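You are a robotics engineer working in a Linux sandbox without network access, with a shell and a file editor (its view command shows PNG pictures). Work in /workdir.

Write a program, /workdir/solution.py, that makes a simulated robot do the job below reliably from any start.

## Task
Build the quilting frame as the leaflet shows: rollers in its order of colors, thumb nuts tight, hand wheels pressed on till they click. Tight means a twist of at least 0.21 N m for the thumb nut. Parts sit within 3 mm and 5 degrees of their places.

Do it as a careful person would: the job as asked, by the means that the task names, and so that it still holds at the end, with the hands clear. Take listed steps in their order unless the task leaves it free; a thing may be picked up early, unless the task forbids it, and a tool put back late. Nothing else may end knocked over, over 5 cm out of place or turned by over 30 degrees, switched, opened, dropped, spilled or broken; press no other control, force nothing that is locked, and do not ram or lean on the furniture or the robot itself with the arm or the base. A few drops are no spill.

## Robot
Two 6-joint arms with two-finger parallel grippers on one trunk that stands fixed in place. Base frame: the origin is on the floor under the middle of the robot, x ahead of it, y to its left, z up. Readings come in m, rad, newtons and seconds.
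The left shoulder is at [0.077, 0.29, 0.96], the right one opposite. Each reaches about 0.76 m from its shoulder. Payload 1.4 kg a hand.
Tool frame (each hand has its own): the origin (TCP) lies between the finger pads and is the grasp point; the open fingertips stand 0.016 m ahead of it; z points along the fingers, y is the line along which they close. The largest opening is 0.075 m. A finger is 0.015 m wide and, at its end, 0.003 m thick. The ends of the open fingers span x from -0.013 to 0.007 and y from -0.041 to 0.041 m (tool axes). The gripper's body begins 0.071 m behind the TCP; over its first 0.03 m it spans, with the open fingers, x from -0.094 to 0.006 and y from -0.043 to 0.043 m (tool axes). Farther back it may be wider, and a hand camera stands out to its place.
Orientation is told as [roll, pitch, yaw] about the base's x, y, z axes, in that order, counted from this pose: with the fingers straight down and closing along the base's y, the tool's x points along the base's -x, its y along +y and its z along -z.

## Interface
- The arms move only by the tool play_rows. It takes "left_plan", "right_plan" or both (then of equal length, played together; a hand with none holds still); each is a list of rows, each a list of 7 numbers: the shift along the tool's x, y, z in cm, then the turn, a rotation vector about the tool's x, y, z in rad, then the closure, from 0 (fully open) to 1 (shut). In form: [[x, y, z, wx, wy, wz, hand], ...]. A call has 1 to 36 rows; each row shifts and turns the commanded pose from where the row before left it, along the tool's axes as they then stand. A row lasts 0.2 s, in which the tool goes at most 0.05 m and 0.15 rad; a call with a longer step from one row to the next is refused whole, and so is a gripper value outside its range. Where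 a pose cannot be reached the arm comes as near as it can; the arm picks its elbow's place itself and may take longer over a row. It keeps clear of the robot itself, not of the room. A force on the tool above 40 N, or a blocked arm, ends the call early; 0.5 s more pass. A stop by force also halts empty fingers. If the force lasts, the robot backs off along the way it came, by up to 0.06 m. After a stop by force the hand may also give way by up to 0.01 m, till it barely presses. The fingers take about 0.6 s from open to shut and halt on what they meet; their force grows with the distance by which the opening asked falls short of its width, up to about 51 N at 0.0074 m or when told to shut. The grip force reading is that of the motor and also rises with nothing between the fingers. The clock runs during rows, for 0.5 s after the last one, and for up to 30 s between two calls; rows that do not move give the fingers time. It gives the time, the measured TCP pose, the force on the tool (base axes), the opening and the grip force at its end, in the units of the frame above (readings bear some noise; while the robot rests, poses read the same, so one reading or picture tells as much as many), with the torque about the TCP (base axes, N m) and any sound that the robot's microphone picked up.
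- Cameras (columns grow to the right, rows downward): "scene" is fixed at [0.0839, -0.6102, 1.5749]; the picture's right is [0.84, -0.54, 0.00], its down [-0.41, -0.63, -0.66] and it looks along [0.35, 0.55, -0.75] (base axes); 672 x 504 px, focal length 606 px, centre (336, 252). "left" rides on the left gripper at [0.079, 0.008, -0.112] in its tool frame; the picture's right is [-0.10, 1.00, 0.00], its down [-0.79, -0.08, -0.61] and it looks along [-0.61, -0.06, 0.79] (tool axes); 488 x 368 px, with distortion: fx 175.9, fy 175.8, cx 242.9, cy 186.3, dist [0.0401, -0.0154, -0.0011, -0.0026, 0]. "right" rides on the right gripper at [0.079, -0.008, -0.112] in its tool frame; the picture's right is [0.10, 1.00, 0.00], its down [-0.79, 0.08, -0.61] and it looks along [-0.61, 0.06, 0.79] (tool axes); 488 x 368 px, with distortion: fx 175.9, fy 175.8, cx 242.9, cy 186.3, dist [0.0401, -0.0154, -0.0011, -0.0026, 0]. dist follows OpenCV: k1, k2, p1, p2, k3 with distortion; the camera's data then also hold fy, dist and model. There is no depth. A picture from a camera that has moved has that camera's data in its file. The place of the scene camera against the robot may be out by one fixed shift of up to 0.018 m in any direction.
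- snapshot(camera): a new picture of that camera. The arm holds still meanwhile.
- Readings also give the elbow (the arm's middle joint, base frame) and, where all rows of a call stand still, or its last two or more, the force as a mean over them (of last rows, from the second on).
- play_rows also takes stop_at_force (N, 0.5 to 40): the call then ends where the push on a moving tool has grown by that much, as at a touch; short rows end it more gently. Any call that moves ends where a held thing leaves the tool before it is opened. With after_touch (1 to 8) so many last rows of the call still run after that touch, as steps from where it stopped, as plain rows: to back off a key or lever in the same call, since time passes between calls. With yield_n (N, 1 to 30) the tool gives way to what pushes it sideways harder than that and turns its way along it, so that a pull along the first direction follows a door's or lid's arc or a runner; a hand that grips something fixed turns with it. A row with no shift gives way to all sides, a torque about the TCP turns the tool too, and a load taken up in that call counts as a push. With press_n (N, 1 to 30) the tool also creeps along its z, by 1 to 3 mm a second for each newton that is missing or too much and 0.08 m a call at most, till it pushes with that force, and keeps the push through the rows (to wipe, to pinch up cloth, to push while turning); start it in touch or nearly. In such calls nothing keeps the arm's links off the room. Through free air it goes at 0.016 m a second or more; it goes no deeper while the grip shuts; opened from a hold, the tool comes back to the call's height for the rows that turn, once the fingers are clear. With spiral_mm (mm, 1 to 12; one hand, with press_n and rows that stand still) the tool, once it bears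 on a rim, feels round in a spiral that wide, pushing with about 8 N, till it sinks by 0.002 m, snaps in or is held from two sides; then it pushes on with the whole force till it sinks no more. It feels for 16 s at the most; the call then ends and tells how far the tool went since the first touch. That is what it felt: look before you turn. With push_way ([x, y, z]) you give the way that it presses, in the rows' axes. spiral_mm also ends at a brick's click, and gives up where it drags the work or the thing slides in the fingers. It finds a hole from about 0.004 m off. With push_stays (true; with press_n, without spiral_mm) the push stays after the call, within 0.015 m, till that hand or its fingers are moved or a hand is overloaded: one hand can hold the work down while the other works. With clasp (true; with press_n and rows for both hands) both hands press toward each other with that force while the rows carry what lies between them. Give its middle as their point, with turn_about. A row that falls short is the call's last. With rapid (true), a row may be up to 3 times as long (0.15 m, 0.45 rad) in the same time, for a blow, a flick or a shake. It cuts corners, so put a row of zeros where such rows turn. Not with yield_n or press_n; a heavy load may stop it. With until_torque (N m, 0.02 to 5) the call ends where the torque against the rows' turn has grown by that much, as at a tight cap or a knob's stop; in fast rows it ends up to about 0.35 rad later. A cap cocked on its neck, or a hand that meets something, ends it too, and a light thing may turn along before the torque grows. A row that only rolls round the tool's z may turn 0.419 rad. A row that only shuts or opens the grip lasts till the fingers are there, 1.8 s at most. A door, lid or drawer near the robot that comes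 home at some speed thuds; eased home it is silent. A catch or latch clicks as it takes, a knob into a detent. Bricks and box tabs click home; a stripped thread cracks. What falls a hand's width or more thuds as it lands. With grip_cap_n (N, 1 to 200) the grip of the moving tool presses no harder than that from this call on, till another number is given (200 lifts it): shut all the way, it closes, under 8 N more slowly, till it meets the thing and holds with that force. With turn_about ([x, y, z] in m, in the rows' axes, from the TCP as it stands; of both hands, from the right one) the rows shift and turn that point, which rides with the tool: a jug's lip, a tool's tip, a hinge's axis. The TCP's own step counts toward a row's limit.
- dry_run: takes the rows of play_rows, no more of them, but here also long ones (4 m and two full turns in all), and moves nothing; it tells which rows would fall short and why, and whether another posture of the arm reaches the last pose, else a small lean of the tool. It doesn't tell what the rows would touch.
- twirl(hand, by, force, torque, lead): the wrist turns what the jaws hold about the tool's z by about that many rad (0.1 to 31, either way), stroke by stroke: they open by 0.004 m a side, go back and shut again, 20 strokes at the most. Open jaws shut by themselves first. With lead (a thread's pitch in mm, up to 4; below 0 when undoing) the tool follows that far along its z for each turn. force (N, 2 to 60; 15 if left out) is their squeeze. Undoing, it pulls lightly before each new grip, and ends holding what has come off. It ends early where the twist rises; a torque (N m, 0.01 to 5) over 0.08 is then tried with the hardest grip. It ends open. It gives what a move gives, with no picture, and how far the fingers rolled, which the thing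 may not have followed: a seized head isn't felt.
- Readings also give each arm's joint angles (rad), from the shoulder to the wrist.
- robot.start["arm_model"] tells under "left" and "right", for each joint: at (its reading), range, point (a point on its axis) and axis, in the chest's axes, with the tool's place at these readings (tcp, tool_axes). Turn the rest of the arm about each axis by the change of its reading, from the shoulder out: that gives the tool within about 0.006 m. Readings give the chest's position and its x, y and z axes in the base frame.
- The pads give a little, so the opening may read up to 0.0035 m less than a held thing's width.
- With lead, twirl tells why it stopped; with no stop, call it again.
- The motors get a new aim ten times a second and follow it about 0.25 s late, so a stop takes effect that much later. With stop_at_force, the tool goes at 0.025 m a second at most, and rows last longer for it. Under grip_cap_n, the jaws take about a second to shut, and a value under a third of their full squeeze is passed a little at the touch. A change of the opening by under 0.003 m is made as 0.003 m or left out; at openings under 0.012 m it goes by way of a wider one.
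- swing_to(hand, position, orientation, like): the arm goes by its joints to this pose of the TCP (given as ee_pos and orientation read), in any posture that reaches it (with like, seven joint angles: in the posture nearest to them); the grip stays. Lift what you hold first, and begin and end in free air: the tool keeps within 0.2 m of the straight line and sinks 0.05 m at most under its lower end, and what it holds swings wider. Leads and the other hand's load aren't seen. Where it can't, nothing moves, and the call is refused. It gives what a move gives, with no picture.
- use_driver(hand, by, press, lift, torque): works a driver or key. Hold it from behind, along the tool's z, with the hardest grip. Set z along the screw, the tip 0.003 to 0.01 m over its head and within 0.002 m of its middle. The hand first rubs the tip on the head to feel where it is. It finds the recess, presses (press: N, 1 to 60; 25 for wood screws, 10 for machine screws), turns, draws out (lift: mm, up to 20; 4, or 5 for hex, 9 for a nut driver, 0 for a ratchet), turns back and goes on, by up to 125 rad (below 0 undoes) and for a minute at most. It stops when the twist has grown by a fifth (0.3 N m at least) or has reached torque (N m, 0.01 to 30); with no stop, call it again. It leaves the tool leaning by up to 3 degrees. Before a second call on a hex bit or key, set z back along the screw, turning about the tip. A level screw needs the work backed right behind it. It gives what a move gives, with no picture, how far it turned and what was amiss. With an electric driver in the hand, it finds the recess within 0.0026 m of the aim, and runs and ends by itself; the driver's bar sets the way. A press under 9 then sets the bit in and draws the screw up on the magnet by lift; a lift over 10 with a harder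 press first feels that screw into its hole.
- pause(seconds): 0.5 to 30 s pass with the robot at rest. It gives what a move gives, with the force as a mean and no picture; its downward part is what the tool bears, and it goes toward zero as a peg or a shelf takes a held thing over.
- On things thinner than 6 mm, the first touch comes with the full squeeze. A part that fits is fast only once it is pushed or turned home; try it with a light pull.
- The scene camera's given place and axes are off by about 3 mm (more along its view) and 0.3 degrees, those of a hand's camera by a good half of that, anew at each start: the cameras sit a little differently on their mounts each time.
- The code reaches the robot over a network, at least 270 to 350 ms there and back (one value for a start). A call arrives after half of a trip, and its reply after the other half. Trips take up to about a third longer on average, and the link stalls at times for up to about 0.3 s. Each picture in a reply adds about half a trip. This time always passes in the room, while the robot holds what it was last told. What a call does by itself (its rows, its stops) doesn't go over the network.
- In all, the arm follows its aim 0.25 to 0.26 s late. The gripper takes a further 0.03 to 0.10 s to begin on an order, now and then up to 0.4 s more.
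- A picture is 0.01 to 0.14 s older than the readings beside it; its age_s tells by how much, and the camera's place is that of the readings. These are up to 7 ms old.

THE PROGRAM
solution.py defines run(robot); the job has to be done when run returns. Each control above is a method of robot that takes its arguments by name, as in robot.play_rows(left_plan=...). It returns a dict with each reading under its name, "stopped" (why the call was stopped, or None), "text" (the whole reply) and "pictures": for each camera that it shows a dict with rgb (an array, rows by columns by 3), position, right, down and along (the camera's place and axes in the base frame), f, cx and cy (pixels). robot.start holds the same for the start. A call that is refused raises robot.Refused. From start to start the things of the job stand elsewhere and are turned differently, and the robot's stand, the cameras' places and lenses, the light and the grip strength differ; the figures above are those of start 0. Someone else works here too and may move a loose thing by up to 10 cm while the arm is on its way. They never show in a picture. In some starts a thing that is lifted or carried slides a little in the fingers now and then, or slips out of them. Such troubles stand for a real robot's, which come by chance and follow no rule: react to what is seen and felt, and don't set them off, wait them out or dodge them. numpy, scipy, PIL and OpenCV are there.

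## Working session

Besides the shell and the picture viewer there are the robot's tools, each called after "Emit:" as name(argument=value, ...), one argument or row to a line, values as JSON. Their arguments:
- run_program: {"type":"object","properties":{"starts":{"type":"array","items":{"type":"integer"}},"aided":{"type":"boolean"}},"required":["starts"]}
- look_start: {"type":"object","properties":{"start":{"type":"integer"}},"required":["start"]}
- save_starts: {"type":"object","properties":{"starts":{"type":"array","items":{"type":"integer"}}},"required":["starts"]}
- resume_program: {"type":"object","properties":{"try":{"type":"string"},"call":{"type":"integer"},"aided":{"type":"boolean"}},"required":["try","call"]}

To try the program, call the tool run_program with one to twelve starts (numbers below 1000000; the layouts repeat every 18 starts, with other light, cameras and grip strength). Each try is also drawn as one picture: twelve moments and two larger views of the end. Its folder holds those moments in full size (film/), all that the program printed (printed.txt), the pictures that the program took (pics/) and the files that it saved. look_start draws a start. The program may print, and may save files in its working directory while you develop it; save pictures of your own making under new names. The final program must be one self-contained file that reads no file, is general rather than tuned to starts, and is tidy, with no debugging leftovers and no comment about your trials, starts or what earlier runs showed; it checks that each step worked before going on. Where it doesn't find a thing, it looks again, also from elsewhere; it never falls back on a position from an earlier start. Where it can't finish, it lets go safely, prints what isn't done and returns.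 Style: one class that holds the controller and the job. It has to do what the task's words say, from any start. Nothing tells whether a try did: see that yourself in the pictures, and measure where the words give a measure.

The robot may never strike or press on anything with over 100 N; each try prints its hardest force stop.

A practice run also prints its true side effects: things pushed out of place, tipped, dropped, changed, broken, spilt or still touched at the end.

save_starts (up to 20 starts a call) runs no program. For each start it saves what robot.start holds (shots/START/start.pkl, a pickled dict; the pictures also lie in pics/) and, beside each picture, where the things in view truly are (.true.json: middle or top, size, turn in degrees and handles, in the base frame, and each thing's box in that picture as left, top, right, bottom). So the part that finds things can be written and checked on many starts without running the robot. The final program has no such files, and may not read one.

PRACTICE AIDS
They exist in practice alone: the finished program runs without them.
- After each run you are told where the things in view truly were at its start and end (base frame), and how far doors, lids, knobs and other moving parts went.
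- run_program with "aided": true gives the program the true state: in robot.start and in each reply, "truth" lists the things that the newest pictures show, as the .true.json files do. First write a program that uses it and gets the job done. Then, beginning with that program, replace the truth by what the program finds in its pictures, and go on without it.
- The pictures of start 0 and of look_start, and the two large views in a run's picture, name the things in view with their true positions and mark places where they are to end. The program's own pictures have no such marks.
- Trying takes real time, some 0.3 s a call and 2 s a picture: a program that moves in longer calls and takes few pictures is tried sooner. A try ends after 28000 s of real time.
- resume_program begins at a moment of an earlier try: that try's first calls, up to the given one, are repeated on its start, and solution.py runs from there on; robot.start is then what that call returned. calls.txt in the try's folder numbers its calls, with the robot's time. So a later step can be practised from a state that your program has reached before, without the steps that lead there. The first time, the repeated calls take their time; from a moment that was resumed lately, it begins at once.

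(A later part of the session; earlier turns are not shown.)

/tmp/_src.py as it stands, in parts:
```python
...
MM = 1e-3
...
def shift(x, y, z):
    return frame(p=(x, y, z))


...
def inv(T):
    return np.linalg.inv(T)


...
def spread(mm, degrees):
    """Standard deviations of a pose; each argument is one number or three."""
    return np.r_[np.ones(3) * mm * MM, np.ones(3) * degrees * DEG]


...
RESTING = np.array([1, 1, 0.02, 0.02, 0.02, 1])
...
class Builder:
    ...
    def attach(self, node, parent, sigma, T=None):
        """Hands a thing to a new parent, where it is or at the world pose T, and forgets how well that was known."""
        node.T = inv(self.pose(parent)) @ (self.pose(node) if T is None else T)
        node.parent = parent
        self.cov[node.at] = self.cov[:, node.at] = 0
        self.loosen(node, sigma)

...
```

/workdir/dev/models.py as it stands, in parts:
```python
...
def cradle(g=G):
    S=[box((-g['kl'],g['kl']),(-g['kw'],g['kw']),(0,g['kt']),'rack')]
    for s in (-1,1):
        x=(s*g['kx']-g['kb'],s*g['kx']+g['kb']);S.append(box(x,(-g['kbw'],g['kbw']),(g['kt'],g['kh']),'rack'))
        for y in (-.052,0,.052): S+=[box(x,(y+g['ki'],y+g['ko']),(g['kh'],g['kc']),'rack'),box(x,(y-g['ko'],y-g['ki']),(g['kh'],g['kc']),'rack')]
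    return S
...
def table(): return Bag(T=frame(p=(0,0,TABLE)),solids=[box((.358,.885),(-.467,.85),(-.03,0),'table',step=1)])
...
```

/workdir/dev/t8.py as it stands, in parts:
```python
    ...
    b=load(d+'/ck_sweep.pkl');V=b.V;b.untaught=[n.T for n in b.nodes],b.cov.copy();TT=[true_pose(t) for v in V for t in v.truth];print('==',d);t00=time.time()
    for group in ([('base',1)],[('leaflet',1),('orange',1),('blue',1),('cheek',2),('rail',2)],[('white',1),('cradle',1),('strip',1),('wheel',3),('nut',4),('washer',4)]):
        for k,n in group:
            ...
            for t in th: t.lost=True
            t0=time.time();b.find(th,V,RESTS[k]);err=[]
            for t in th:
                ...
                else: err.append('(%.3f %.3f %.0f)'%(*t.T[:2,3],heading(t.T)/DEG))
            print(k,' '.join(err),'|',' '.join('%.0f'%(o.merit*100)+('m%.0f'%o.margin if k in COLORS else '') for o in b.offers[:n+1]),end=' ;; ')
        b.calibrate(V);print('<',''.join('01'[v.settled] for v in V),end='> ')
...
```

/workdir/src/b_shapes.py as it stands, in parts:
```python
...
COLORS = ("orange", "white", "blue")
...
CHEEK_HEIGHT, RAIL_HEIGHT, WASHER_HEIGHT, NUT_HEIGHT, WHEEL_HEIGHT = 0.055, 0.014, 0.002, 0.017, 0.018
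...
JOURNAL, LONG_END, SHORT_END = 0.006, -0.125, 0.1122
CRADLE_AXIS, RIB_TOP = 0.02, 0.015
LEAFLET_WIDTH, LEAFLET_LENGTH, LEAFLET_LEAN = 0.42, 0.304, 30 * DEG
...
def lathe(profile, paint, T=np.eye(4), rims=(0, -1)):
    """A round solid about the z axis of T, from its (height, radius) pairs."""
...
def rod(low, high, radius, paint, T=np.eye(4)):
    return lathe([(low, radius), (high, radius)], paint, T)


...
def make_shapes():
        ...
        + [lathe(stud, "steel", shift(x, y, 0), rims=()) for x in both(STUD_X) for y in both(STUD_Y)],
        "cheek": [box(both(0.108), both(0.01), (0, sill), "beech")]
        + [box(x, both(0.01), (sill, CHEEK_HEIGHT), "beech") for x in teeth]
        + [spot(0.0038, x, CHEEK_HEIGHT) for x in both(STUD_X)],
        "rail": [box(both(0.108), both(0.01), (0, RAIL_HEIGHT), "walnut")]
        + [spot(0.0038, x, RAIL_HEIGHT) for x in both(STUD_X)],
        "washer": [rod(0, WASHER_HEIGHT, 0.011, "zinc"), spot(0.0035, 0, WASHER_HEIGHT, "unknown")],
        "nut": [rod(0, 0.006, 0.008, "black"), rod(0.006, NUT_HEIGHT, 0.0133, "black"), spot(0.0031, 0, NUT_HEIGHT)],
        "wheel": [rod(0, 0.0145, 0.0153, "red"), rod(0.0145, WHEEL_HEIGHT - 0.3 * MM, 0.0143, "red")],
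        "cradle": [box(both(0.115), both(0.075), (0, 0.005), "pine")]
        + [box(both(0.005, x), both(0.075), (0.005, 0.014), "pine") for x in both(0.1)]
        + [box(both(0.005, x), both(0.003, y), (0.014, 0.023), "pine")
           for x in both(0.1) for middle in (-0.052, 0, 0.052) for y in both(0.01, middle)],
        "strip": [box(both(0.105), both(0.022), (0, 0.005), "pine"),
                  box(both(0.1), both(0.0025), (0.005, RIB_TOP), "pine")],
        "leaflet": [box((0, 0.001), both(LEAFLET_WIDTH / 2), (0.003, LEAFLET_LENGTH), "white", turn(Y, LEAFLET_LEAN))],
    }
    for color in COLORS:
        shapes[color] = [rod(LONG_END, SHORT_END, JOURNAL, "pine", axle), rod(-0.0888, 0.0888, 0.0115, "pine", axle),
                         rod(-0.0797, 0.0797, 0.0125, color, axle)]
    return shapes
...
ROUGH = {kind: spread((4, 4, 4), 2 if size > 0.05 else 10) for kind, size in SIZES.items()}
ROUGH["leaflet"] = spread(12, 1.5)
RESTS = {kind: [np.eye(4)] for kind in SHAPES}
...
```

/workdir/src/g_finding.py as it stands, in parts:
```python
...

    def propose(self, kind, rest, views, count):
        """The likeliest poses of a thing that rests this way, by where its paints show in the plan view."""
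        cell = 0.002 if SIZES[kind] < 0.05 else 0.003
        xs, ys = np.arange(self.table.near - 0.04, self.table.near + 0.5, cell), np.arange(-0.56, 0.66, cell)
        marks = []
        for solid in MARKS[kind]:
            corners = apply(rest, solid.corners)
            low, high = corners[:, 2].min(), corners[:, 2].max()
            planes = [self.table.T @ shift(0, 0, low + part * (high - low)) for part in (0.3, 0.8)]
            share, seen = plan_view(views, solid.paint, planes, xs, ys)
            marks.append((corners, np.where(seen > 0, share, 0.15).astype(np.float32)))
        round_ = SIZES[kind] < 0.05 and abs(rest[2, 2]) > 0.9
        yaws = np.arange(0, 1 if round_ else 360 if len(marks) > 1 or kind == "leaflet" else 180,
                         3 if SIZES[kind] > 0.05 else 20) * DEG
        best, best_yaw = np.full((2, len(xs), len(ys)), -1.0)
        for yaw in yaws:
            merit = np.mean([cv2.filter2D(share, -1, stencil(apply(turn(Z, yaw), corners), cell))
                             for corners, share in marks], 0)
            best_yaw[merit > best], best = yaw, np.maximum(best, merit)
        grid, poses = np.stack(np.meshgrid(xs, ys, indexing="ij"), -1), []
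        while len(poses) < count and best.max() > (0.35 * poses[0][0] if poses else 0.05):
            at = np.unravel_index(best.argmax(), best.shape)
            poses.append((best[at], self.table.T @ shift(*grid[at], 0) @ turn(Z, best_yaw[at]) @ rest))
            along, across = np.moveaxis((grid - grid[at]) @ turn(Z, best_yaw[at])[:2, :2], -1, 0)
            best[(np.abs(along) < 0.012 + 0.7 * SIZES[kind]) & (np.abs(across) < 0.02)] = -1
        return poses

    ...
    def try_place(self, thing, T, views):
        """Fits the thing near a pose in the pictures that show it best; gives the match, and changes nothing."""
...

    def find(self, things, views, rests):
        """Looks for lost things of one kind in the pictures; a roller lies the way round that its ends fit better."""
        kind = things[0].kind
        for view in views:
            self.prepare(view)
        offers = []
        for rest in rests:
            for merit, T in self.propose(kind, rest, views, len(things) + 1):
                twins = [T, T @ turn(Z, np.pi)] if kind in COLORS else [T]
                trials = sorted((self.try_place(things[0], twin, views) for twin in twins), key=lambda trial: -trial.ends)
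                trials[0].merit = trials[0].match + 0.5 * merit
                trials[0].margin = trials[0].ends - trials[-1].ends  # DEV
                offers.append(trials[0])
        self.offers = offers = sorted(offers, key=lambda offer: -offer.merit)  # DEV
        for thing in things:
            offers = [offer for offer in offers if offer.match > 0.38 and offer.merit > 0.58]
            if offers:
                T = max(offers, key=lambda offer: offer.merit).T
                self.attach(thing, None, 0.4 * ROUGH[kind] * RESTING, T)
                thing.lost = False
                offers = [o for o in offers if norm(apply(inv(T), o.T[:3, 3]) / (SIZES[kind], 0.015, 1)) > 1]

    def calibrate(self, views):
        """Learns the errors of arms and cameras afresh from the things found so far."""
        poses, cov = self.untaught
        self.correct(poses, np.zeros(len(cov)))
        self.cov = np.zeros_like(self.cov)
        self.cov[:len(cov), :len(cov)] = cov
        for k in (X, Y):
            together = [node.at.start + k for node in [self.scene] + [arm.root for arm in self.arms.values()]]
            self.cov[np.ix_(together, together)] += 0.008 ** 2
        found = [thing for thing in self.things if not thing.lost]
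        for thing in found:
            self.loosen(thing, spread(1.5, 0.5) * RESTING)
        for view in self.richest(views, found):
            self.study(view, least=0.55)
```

View /workdir/v/a.png

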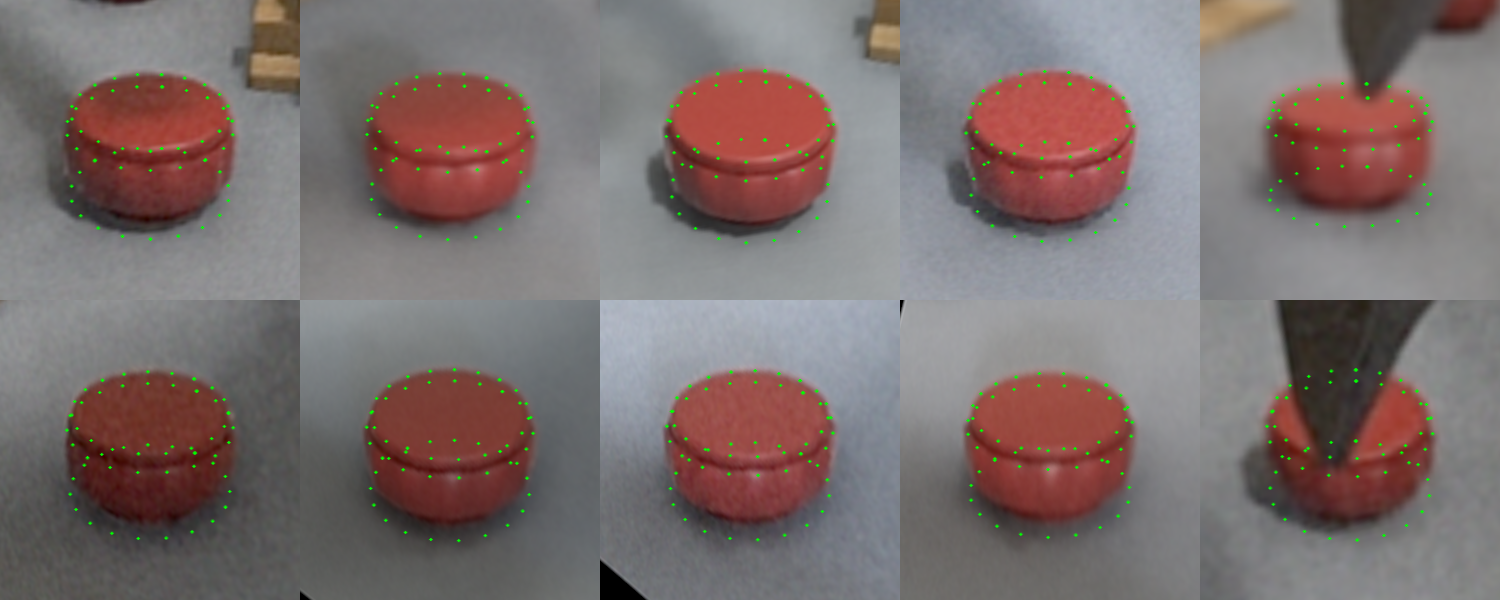

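```bash
cd /workdir; python3 - <<'E'
s=open('src/b_shapes.py').read()
s=s.replace('''[rod(0, 0.0145, 0.0153, "red"), rod(0.0145, WHEEL_HEIGHT - 0.3 * MM, 0.0143, "red")]''','''[lathe([(0, 0.009), (0.0035, 0.0138), (0.007, 0.0155), (0.015, 0.0155), (0.0178, 0.0145)], "red",
                        rims=range(5))]''')
s=s.replace('ROUGH["leaflet"] = spread(12, 1.5)','ROUGH["leaflet"] = spread(22, 1.5)')
open('src/b_shapes.py','w').write(s)
s=open('src/g_finding.py').read()
s=s.replace("def propose(self, kind, rest, views, count):","def propose(self, kind, rest, views, count, area):")
s=s.replace('''        grid, poses = np.stack(np.meshgrid(xs, ys, indexing="ij"), -1), []
''','''        grid, poses = np.stack(np.meshgrid(xs, ys, indexing="ij"), -1), []
        if area:
            within = inv(area[0]) @ self.table.T
            best[np.any(np.abs(grid @ within[:2, :2].T + within[:2, 3]) > area[1], -1)] = -1
''')
s=s.replace("def find(self, things, views, rests):","def find(self, things, views, rests, area=None):")
s=s.replace("self.propose(kind, rest, views, len(things) + 1):","self.propose(kind, rest, views, len(things) + 1, area):")
s=s.replace('''    def calibrate(''','''    def find_cradle(self, cradle, views):
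        """The cradle lies under the rollers."""
        rollers = [thing for thing in self.things if thing.kind in COLORS and not thing.lost]
        trials = [self.try_place(cradle, roller.T @ shift(0, y, -CRADLE_AXIS), views)
                  for roller in rollers[:1] for y in SLOTS]
        best = max(trials, key=lambda trial: trial.match, default=None)
        if best and best.match > 0.35:
            self.attach(cradle, None, spread(1.5, 1) * RESTING, best.T)
            cradle.lost = False

    def calibrate(''')
open('src/g_finding.py','w').write(s)
s=open('src/b_shapes.py').read()
s=s.replace("for middle in (-0.052, 0, 0.052)","for middle in SLOTS").replace("CRADLE_AXIS, RIB_TOP = 0.02, 0.015","SLOTS, CRADLE_AXIS, RIB_TOP = (-0.052, 0, 0.052), 0.02, 0.015")
open('src/b_shapes.py','w').write(s)
s=open('dev/t8.py').read()
s=s.replace("[('white',1),('cradle',1),","[('cradle',1),('white',1),")
s=s.replace("b.find(th,V,RESTS[k]);","b.offers=[];K={t.kind:t for t in b.things};b.find_cradle(th[0],V) if k=='cradle' else b.find(th,V,RESTS[k],(K['strip'].T,(.11,.008)) if k=='washer' else (K['cradle'].T,(.03,.07)) if k=='white' else None);")
s=s.replace("print(k,","(k in ('leaflet','cradle','white','wheel','washer') or 'LOST' in err) and print(k,")
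open('dev/t8.py','w').write(s)
E
python3 dev/t8.py runs/009_start11 runs/010_start1* runs/010_start35 > /tmp/a.txt 2>&1 & sleep 1; python3 dev/t8.py runs/010_start2[478] runs/010_start30 > /tmp/b.txt 2>&1; wait; cat /tmp/a.txt /tmp/b.txt
```

```text
== runs/009_start11
< 10111101> leaflet LOST | 54 46 ;; < 11111101> cradle (0.551 -0.214 -47) |  ;; white 13/0 | 101m16 ;; wheel 13 14 14 | 118 113 110 ;; washer 14 LOST LOST LOST | 96 49 48 33 ;; < 11111111> 14s
== runs/010_start18
< 11111111> leaflet (0.695 -0.018 1) | 81 78 ;; < 11111111> cradle (0.559 0.207 0) |  ;; white 1/-1 | 102m14 ;; wheel 2 2 2 | 122 118 112 ;; washer 3 2 3 4 | 100 96 95 70 ;; < 11111111> 16s
== runs/010_start19
< 11111101> leaflet (0.689 -0.084 -1) | 78 77 ;; < 11111111> cradle (0.572 0.214 -0) |  ;; white 6/-0 | 105m13 ;; wheel 6 7 5 | 118 114 108 ;; washer 5 6 5 6 | 93 92 91 79 36 ;; < 11111111> 16s
== runs/010_start35
< 11111101> leaflet (0.680 -0.076 -1) | 83 80 ;; < 11111111> cradle (0.574 0.222 1) |  ;; white 6/-1 | 108m11 ;; wheel 5 4 5 | 118 115 100 ;; washer 4 4 4 4 | 105 99 98 95 ;; < 11111111> 16s
== runs/010_start24
< 10111101> leaflet (0.689 -0.079 0) | 99 93 ;; < 11111111> cradle (0.580 0.221 -2) |  ;; white 4/0 | 105m13 ;; wheel 4 3 3 | 113 112 105 ;; washer 4 3 4 4 | 111 102 101 92 ;; < 11111111> 15s
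== runs/010_start27
< 11111101> leaflet (0.685 -0.089 0) | 82 81 ;; < 11111111> cradle (0.602 0.230 0) |  ;; white 3/-0 | 93m10 ;; wheel 3 3 2 | 118 117 113 ;; washer 3 3 3 2 | 109 95 91 87 ;; < 11111111> 15s
== runs/010_start28
< 11111101> leaflet (0.692 -0.080 -0) | 92 89 ;; < 11111111> cradle (0.551 0.218 4) |  ;; white 1/0 | 113m17 ;; wheel 0 1 0 | 118 115 115 ;; washer 2 2 2 2 | 114 106 104 100 ;; < 11111111> 16s
== runs/010_start30
< 11111101> leaflet (0.693 -0.083 -0) | 107 105 ;; < 11111111> cradle (0.558 0.219 -3) |  ;; white 9/-0 | 105m16 ;; wheel 8 8 10 | 114 114 114 ;; washer 8 9 9 10 | 107 106 94 87 ;; < 11111111> 16s
```

```bash
cd /workdir && ls src dev runs && wc -l src/*.py dev/*.py
```

```text
dev:
ba.py
ba0.pkl
ba16.pkl
ba4.pkl
ba9.pkl
ctl0.py
e1.py
e2.py
e3.py
e4.py
e5.py
e6.py
e7.py
f1.py
f2.py
f3.py
f4.py
harness.py
kin.py
kin0.py
kin_.py
lib.py
load.py
mk.sh
models.py
mont.py
mount.pkl
plot.py
s1.py
stiff.py
t1.py
t2.py
t3.py
t4.py
t5.py
t6.py
t7.py
t8.py
t9.py
tri.py
vis.py
x1.py
x2.py

runs:
002_start11
003_start2
004_start2
005_start0
005_start16
005_start4
005_start9
006_start2
006_start7
007_start2
007_start7
008_start0
009_start11
010_start18
010_start19
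010_start24
010_start27
010_start28
010_start30
010_start35

src:
a_geo.py
b_shapes.py
c_vision.py
d_reach.py
e_belief.py
f_motion.py
g_finding.py
h_handling.py
   138 src/a_geo.py
   160 src/b_shapes.py
   233 src/c_vision.py
    80 src/d_reach.py
   188 src/e_belief.py
   167 src/f_motion.py
   163 src/g_finding.py
    78 src/h_handling.py
    41 dev/ba.py
    30 dev/ctl0.py
    16 dev/e1.py
    31 dev/e2.py
    14 dev/e3.py
    45 dev/e4.py
     9 dev/e5.py
    22 dev/e6.py
    14 dev/e7.py
    22 dev/f1.py
    27 dev/f2.py
    14 dev/f3.py
    31 dev/f4.py
    94 dev/harness.py
    49 dev/kin.py
    19 dev/kin0.py
    35 dev/kin_.py
    61 dev/lib.py
    12 dev/load.py
    55 dev/models.py
    15 dev/mont.py
    13 dev/plot.py
    32 dev/s1.py
    22 dev/stiff.py
    13 dev/t1.py
     9 dev/t2.py
    11 dev/t3.py
    11 dev/t4.py
    21 dev/t5.py
    26 dev/t6.py
     8 dev/t7.py
    17 dev/t8.py
    19 dev/t9.py
    18 dev/tri.py
   132 dev/vis.py
    19 dev/x1.py
     7 dev/x2.py
  2241 total
```

```bash
cd /workdir && cat src/a_geo.py src/b_shapes.py
```

```text
"""Builds the quilting frame: cheeks, rollers, cap rails, washers, thumb nuts and hand wheels.

Every thing is a few convex solids. Their outlines are matched to the edges in each picture, and one
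Kalman filter holds the places of all things together with the errors of the arms and cameras.
Grasps and paths are chosen by inverse kinematics against a height map of what stands on the table.
"""
import itertools
from contextlib import contextmanager
from types import SimpleNamespace as Bag

import cv2
import numpy as np
from scipy.spatial import ConvexHull
from scipy.spatial.transform import Rotation

MM = 1e-3
DEG = np.pi / 180
TABLE = 0.74
ARMS = ("left", "right")
X, Y, Z = range(3)


# ---------------------------------------------------------------- poses

def frame(R=np.eye(3), p=(0, 0, 0)):
    T = np.eye(4)
    T[:3, :3], T[:3, 3] = R, p
    return T


def shift(x, y, z):
    return frame(p=(x, y, z))


def turn(axis, angle):
    """The rotation about a coordinate axis, for one angle or an array of them."""
    T = np.tile(np.eye(4), np.shape(angle) + (1, 1))
    i, j = (axis + 1) % 3, (axis + 2) % 3
    T[..., i, i] = T[..., j, j] = np.cos(angle)
    T[..., j, i] = np.sin(angle)
    T[..., i, j] = -T[..., j, i]
    return T


def inv(T):
    return np.linalg.inv(T)


def apply(T, P):
    """Points carried by one pose, or by each of many."""
    moved = np.asarray(P) @ np.swapaxes(T[..., :3, :3], -1, -2)
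    return moved + (T[:3, 3] if T.ndim == 2 else T[..., None, :3, 3])


def norm(v):
    return np.linalg.norm(v, axis=-1)


def unit(v):
    return v / np.maximum(norm(v), 1e-12)[..., None]


def nudge(T, d):
    """The pose shifted by d[:3] and turned about its own origin by the rotation vector d[3:]."""
    return frame(Rotation.from_rotvec(d[3:]).as_matrix() @ T[:3, :3], T[:3, 3] + d[:3])


def gap(A, B):
    """The nudge that takes B to A."""
    return np.r_[A[:3, 3] - B[:3, 3], Rotation.from_matrix(A[:3, :3] @ B[:3, :3].T).as_rotvec()]


def between(A, B, count):
    """Evenly spaced poses after A, the last of them B."""
    d = gap(B, A)
    return np.array([nudge(A, d * (i + 1) / count) for i in range(count)])


def heading(T):
    return np.arctan2(T[1, 0], T[0, 0])


def spread(mm, degrees):
    """Standard deviations of a pose; each argument is one number or three."""
    return np.r_[np.ones(3) * mm * MM, np.ones(3) * degrees * DEG]


# ---------------------------------------------------------------- arms

DOWN = turn(Y, np.pi)
SHOULDER = {"left": shift(0.06, 0.3, 0), "right": shift(0.06, -0.3, 0)}
UPPER_ARM, FOREARM, WRIST, HAND = 0.264, (0.245, 0, 0.06), 0.074, (-0.044, 0, -0.1663)
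JOINT_AXES = (Z, Y, Y, Y, X, Z)
JOINT_LOW = np.array([-2.583, -1.535, -1.14, -3.106, -1.535, -2.059])
JOINT_HIGH = np.array([2.583, 2.059, 1.483, -0.035, 1.535, 2.059])
BACKLASH = np.array([0.1, 0, 0, 0.04, 0.09, 0.07]) * DEG
WRIST_SAG = np.array([0, 0, 0, 0.3, 0.8, 0]) * DEG
FRICTION = np.array([0.002, 0.004, 0.005, 0.01, 0.005, 0.009])
STROKE = 0.075


def links(root, angles):
    """The frames of the six joints and of the tool, for one posture or many."""
    steps = ((0, 0, 0), (0.02, 0, 0), (0, 0, UPPER_ARM), FOREARM, (0, 0, -WRIST), (0, 0, 0))
    frames = [root]
    for i, (axis, step) in enumerate(zip(JOINT_AXES, steps)):
        frames.append(frames[-1] @ shift(*step) @ turn(axis, angles[..., i]))
    return frames[1:] + [frames[-1] @ shift(*HAND) @ DOWN]


def posture(root, T):
    """The joint angles for tool poses; a pose out of reach gives an elbow past its limit."""
    W = inv(root) @ T @ DOWN @ inv(shift(*HAND))
    swing = np.arctan2(W[..., 1, 3], W[..., 0, 3])
    M = turn(Z, -swing) @ W
    pitch = np.arctan2(M[..., 0, 2], M[..., 2, 2])
    out, up = M[..., 0, 3] + WRIST * np.sin(pitch) - 0.02, M[..., 2, 3] + WRIST * np.cos(pitch)
    d, a, b = np.hypot(out, up), UPPER_ARM, norm(FOREARM)
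    shoulder = np.arctan2(out, up) - np.arccos(np.clip((a * a + d * d - b * b) / (2 * a * d), -1, 1))
    elbow = np.arccos(np.clip((d * d - a * a - b * b) / (2 * a * b), -1, 1)) - np.arctan2(FOREARM[0], FOREARM[2])
    lean, roll = np.arcsin(np.clip(-M[..., 1, 2], -1, 1)), np.arctan2(M[..., 1, 0], M[..., 1, 1])
    return np.stack([swing, shoulder, elbow, pitch - shoulder - elbow, lean, roll], -1)


def droop(root, angles):
    """How far the hand's weight bends the wrist joints."""
    frames = links(root, angles)
    mass = (frames[-1] @ (-0.04, 0, -0.11, 1))[..., :3]
    torque = [np.sum(np.cross(mass - F[..., :3, 3], (0, 0, -8.8)) * F[..., :3, k], -1)
              for F, k in zip(frames, JOINT_AXES)]
    return WRIST_SAG * np.stack(torque, -1)


def pointing(position, yaw, tilt):
    """A tool pose with the fingers tipped forward from straight down."""
    return shift(*position) @ turn(Z, yaw) @ turn(Y, -tilt) @ DOWN


# ---------------------------------------------------------------- shapes

# The tone of each paint against the table's, and how widely it scatters.
PAINTS = {
    "table": ((0, 0, 0), (0.12, 0.03, 0.035)),
    "pine": ((0.01, 0.32, 0.58), (0.13, 0.04, 0.06)),
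    "beech": ((-0.1, 0.475, 0.69), (0.17, 0.05, 0.09)),
    "walnut": ((-0.24, 0.44, 0.48), (0.11, 0.06, 0.09)),
    "tape": ((-0.04, 0.33, 1.5), (0.12, 0.06, 0.3)),
    "zinc": ((-0.05, 0.15, 0.25), (0.08, 0.05, 0.07)),
    "black": ((-0.37, 0.11, 0.13), (0.1, 0.05, 0.07)),
    "red": ((-0.27, 1.2, 0.68), (0.12, 0.22, 0.15)),
    "orange": ((-0.28, 1.15, 2.0), (0.16, 0.22, 0.45)),
    "white": ((0.14, 0.15, 0.24), (0.09, 0.03, 0.045)),
    "blue": ((-0.26, -0.53, -0.6), (0.14, 0.14, 0.14)),
    "hole": ((-0.7, 0.55, 0.6), (0.15, 0.15, 0.25)),
    "steel": None, "unknown": None, "robot": None,
}
PAINT = {name: i for i, name in enumerate(PAINTS)}
COLORS = ("orange", "white", "blue")

BOARD_TOP, STUD_TOP = 0.018, 0.105
STUD_X, STUD_Y = 0.093, 0.1
CHEEK_HEIGHT, RAIL_HEIGHT, WASHER_HEIGHT, NUT_HEIGHT, WHEEL_HEIGHT = 0.055, 0.014, 0.002, 0.017, 0.018
NOTCHES, NOTCH_DEPTH = (-0.058, 0, 0.058), 0.0125
JOURNAL, LONG_END, SHORT_END = 0.006, -0.125, 0.1122
SLOTS, CRADLE_AXIS, RIB_TOP = (-0.052, 0, 0.052), 0.02, 0.015
LEAFLET_WIDTH, LEAFLET_LENGTH, LEAFLET_LEAN = 0.42, 0.304, 30 * DEG


def hull(corners, paint):
    """A convex solid, without outline."""
    corners = np.array(corners, float)
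    shell = ConvexHull(corners)
    planes = shell.equations[np.unique(shell.equations.round(5), axis=0, return_index=True)[1]]
    centre = (corners.min(0) + corners.max(0)) / 2
    return Bag(corners=corners, faces=corners[shell.simplices], planes=planes, paint=PAINT[paint], centre=centre,
               radius=norm(corners - centre).max(), lines=np.zeros((0, 7)), lathe=None)


def line(a, b):
    """Samples of a straight edge: place, direction and length of each."""
    length = norm(b - a)
    count = int(np.ceil(length / 0.002))
    t = (np.arange(count)[:, None] + 0.5) / count
    return np.c_[a + t * (b - a), np.tile(np.r_[(b - a) / length, length / count], (count, 1))]


def box(x, y, z, paint, T=np.eye(4)):
    corners = apply(T, list(itertools.product(x, y, z)))
    solid = hull(corners, paint)
    pairs = [(i, i | bit) for i in range(8) for bit in (1, 2, 4) if not i & bit and (z[1] - z[0] > MM or i & 1)]
    solid.lines = np.vstack([line(corners[i], corners[j]) for i, j in pairs])
    return solid


def lathe(profile, paint, T=np.eye(4), rims=(0, -1)):
    """A round solid about the z axis of T, from its (height, radius) pairs."""
    def ring(z, r, count):
        a = np.arange(count) * 2 * np.pi / count
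        place, way = np.c_[r * np.cos(a), r * np.sin(a), z + 0 * a], np.c_[-np.sin(a), np.cos(a), 0 * a]
        return np.c_[apply(T, place), way @ T[:3, :3].T, np.full(count, 2 * np.pi * r / count)]

    solid = hull(np.vstack([ring(z, r * 1.004, 24)[:, :3] for z, r in profile]), paint)
    solid.lines = np.vstack([solid.lines] + [ring(*profile[i], 48) for i in rims])
    solid.lathe = T, np.vstack([line(np.r_[a, 0], np.r_[b, 0]) for a, b in zip(profile, profile[1:])])
    return solid


def rod(low, high, radius, paint, T=np.eye(4)):
    return lathe([(low, radius), (high, radius)], paint, T)


def spot(radius, x, z, paint="hole"):
    """The mouth of a bore, as a painted disc."""
    solid = lathe([(z - 0.1 * MM, radius), (z + 0.03 * MM, radius)], paint, shift(x, 0, 0), rims=(1,))
    solid.lathe = None
    return solid


def both(half, middle=0):
    return middle - half, middle + half


def skin(solids, step):
    """Points all over the surface of the solids, about a step apart."""
    points = []
    for a, b, c in np.concatenate([solid.faces for solid in solids]):
        n = int(np.ceil(2 * norm(np.array([b - a, c - a, c - b])).max() / step))
        u, v = np.triu_indices(n + 1)
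        points.append(a + u[:, None] / n * (b - a) + (n - v[:, None]) / n * (c - a))
    points = np.vstack(points)
    corners = np.vstack([solid.corners for solid in solids if len(solid.corners) < 20] + [np.zeros((0, 3))])
    return np.vstack([corners, points[np.unique(np.rint(points / step), axis=0, return_index=True)[1]]])


def make_shapes():
    """The solids of each kind of thing. Long things lie along x; a roller's origin is on its axis."""
    stud = [(BOARD_TOP, 0.0029), (STUD_TOP - 0.0025, 0.0029), (STUD_TOP - 0.0006, 0.0022), (STUD_TOP + 0.0004, 0.0006)]
    teeth = np.r_[-0.108, np.ravel([both(0.0066, x) for x in NOTCHES]), 0.108].reshape(-1, 2)
    sill = CHEEK_HEIGHT - NOTCH_DEPTH
    axle = turn(Y, 90 * DEG)
    shapes = {
        "base": [box(both(0.1124), both(0.1248), (0.005, BOARD_TOP), "pine"),
                 box((-0.1067, -0.0907), both(0.08), (BOARD_TOP, BOARD_TOP + 0.2 * MM), "tape")]
        + [lathe(stud, "steel", shift(x, y, 0), rims=()) for x in both(STUD_X) for y in both(STUD_Y)],
        "cheek": [box(both(0.108), both(0.01), (0, sill), "beech")]
        + [box(x, both(0.01), (sill, CHEEK_HEIGHT), "beech") for x in teeth]
        + [spot(0.0038, x, CHEEK_HEIGHT) for x in both(STUD_X)],
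        "rail": [box(both(0.108), both(0.01), (0, RAIL_HEIGHT), "walnut")]
        + [spot(0.0038, x, RAIL_HEIGHT) for x in both(STUD_X)],
        "washer": [rod(0, WASHER_HEIGHT, 0.011, "zinc"), spot(0.0035, 0, WASHER_HEIGHT, "unknown")],
        "nut": [rod(0, 0.006, 0.008, "black"), rod(0.006, NUT_HEIGHT, 0.0133, "black"), spot(0.0031, 0, NUT_HEIGHT)],
        "wheel": [lathe([(0, 0.009), (0.0035, 0.0138), (0.007, 0.0155), (0.015, 0.0155), (0.0178, 0.0145)], "red",
                        rims=range(5))],
        "cradle": [box(both(0.115), both(0.075), (0, 0.005), "pine")]
        + [box(both(0.005, x), both(0.075), (0.005, 0.014), "pine") for x in both(0.1)]
        + [box(both(0.005, x), both(0.003, y), (0.014, 0.023), "pine")
           for x in both(0.1) for middle in SLOTS for y in both(0.01, middle)],
        "strip": [box(both(0.105), both(0.022), (0, 0.005), "pine"),
                  box(both(0.1), both(0.0025), (0.005, RIB_TOP), "pine")],
        "leaflet": [box((0, 0.001), both(LEAFLET_WIDTH / 2), (0.003, LEAFLET_LENGTH), "white", turn(Y, LEAFLET_LEAN))],
    }
    for color in COLORS:
        shapes[color] = [rod(LONG_END, SHORT_END, JOURNAL, "pine", axle), rod(-0.0888, 0.0888, 0.0115, "pine", axle),
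                         rod(-0.0797, 0.0797, 0.0125, color, axle)]
    return shapes


def make_finger(side):
    """One finger with its slide, its pad in the plane y = 0."""
    tip = [(x, y, 0.016) for x in (-0.006, 0.007) for y in (0, 0.003)]
    knuckle = [(-0.026, 0, -0.017), (-0.02, 0.004, -0.017), (0.007, 0, -0.017), (0.007, 0.007, -0.017)]
    root = [(-0.042, 0, -0.045), (-0.078, 0, -0.06), (0.008, 0, -0.06), (0.009, 0.026, -0.058), (-0.078, 0.024, -0.06)]
    slide = list(itertools.product((-0.08, 0.005), (-0.02, 0.024), (-0.075, -0.06)))
    return [hull(np.array(part) * (1, side, 1), "robot") for part in (tip + knuckle, knuckle + root, slide)]


SHAPES = make_shapes()
SKINS = {kind: skin(solids, 0.006) for kind, solids in SHAPES.items() if kind != "leaflet"}
SIZES = {kind: max(norm(solid.corners[:, :2]).max() for solid in solids) for kind, solids in SHAPES.items()}
MARKS = {kind: solids[:1] for kind, solids in SHAPES.items()}
MARKS.update({color: SHAPES[color][2:] for color in COLORS}, base=SHAPES["base"][:2], nut=SHAPES["nut"][1:2],
             leaflet=[box((0.004, 0.03), both(LEAFLET_WIDTH / 2), (0.006, 0.01), "white")])
ROUGH = {kind: spread((4, 4, 4), 2 if size > 0.05 else 10) for kind, size in SIZES.items()}
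ROUGH["leaflet"] = spread(22, 1.5)
RESTS = {kind: [np.eye(4)] for kind in SHAPES}
RESTS.update({color: [shift(0, 0, CRADLE_AXIS)] for color in COLORS}, washer=[shift(0, 0, RIB_TOP)])
FINGERS = {side: make_finger(side) for side in (-1, 1)}
PALM = [box((-0.094, 0.006), both(0.043), (-0.088, -0.071), "robot"),
        rod(-0.2, -0.088, 0.03, "robot", shift(-0.044, 0, 0))]
LENS = [box(both(0.013), both(0.013, 0), (-0.026, 0), "robot", shift(0.079, 0, -0.112) @ turn(Y, -38 * DEG)),
        box((-0.02, 0.085), both(0.008), (-0.13, -0.117), "robot")]
LIMBS = {1: [box(both(0.04), both(0.04), (-0.04, UPPER_ARM + 0.04), "robot")],
         2: [box((-0.04, 0.06), both(0.045), (-0.04, 0.09), "robot"),
             box((0.03, 0.28), both(0.035), (0.025, 0.095), "robot")],
         3: [box((-0.033, 0.09), both(0.032), (-0.106, -0.04), "robot"),
             box(both(0.033), both(0.035), (-0.04, 0.033), "robot")]}
```

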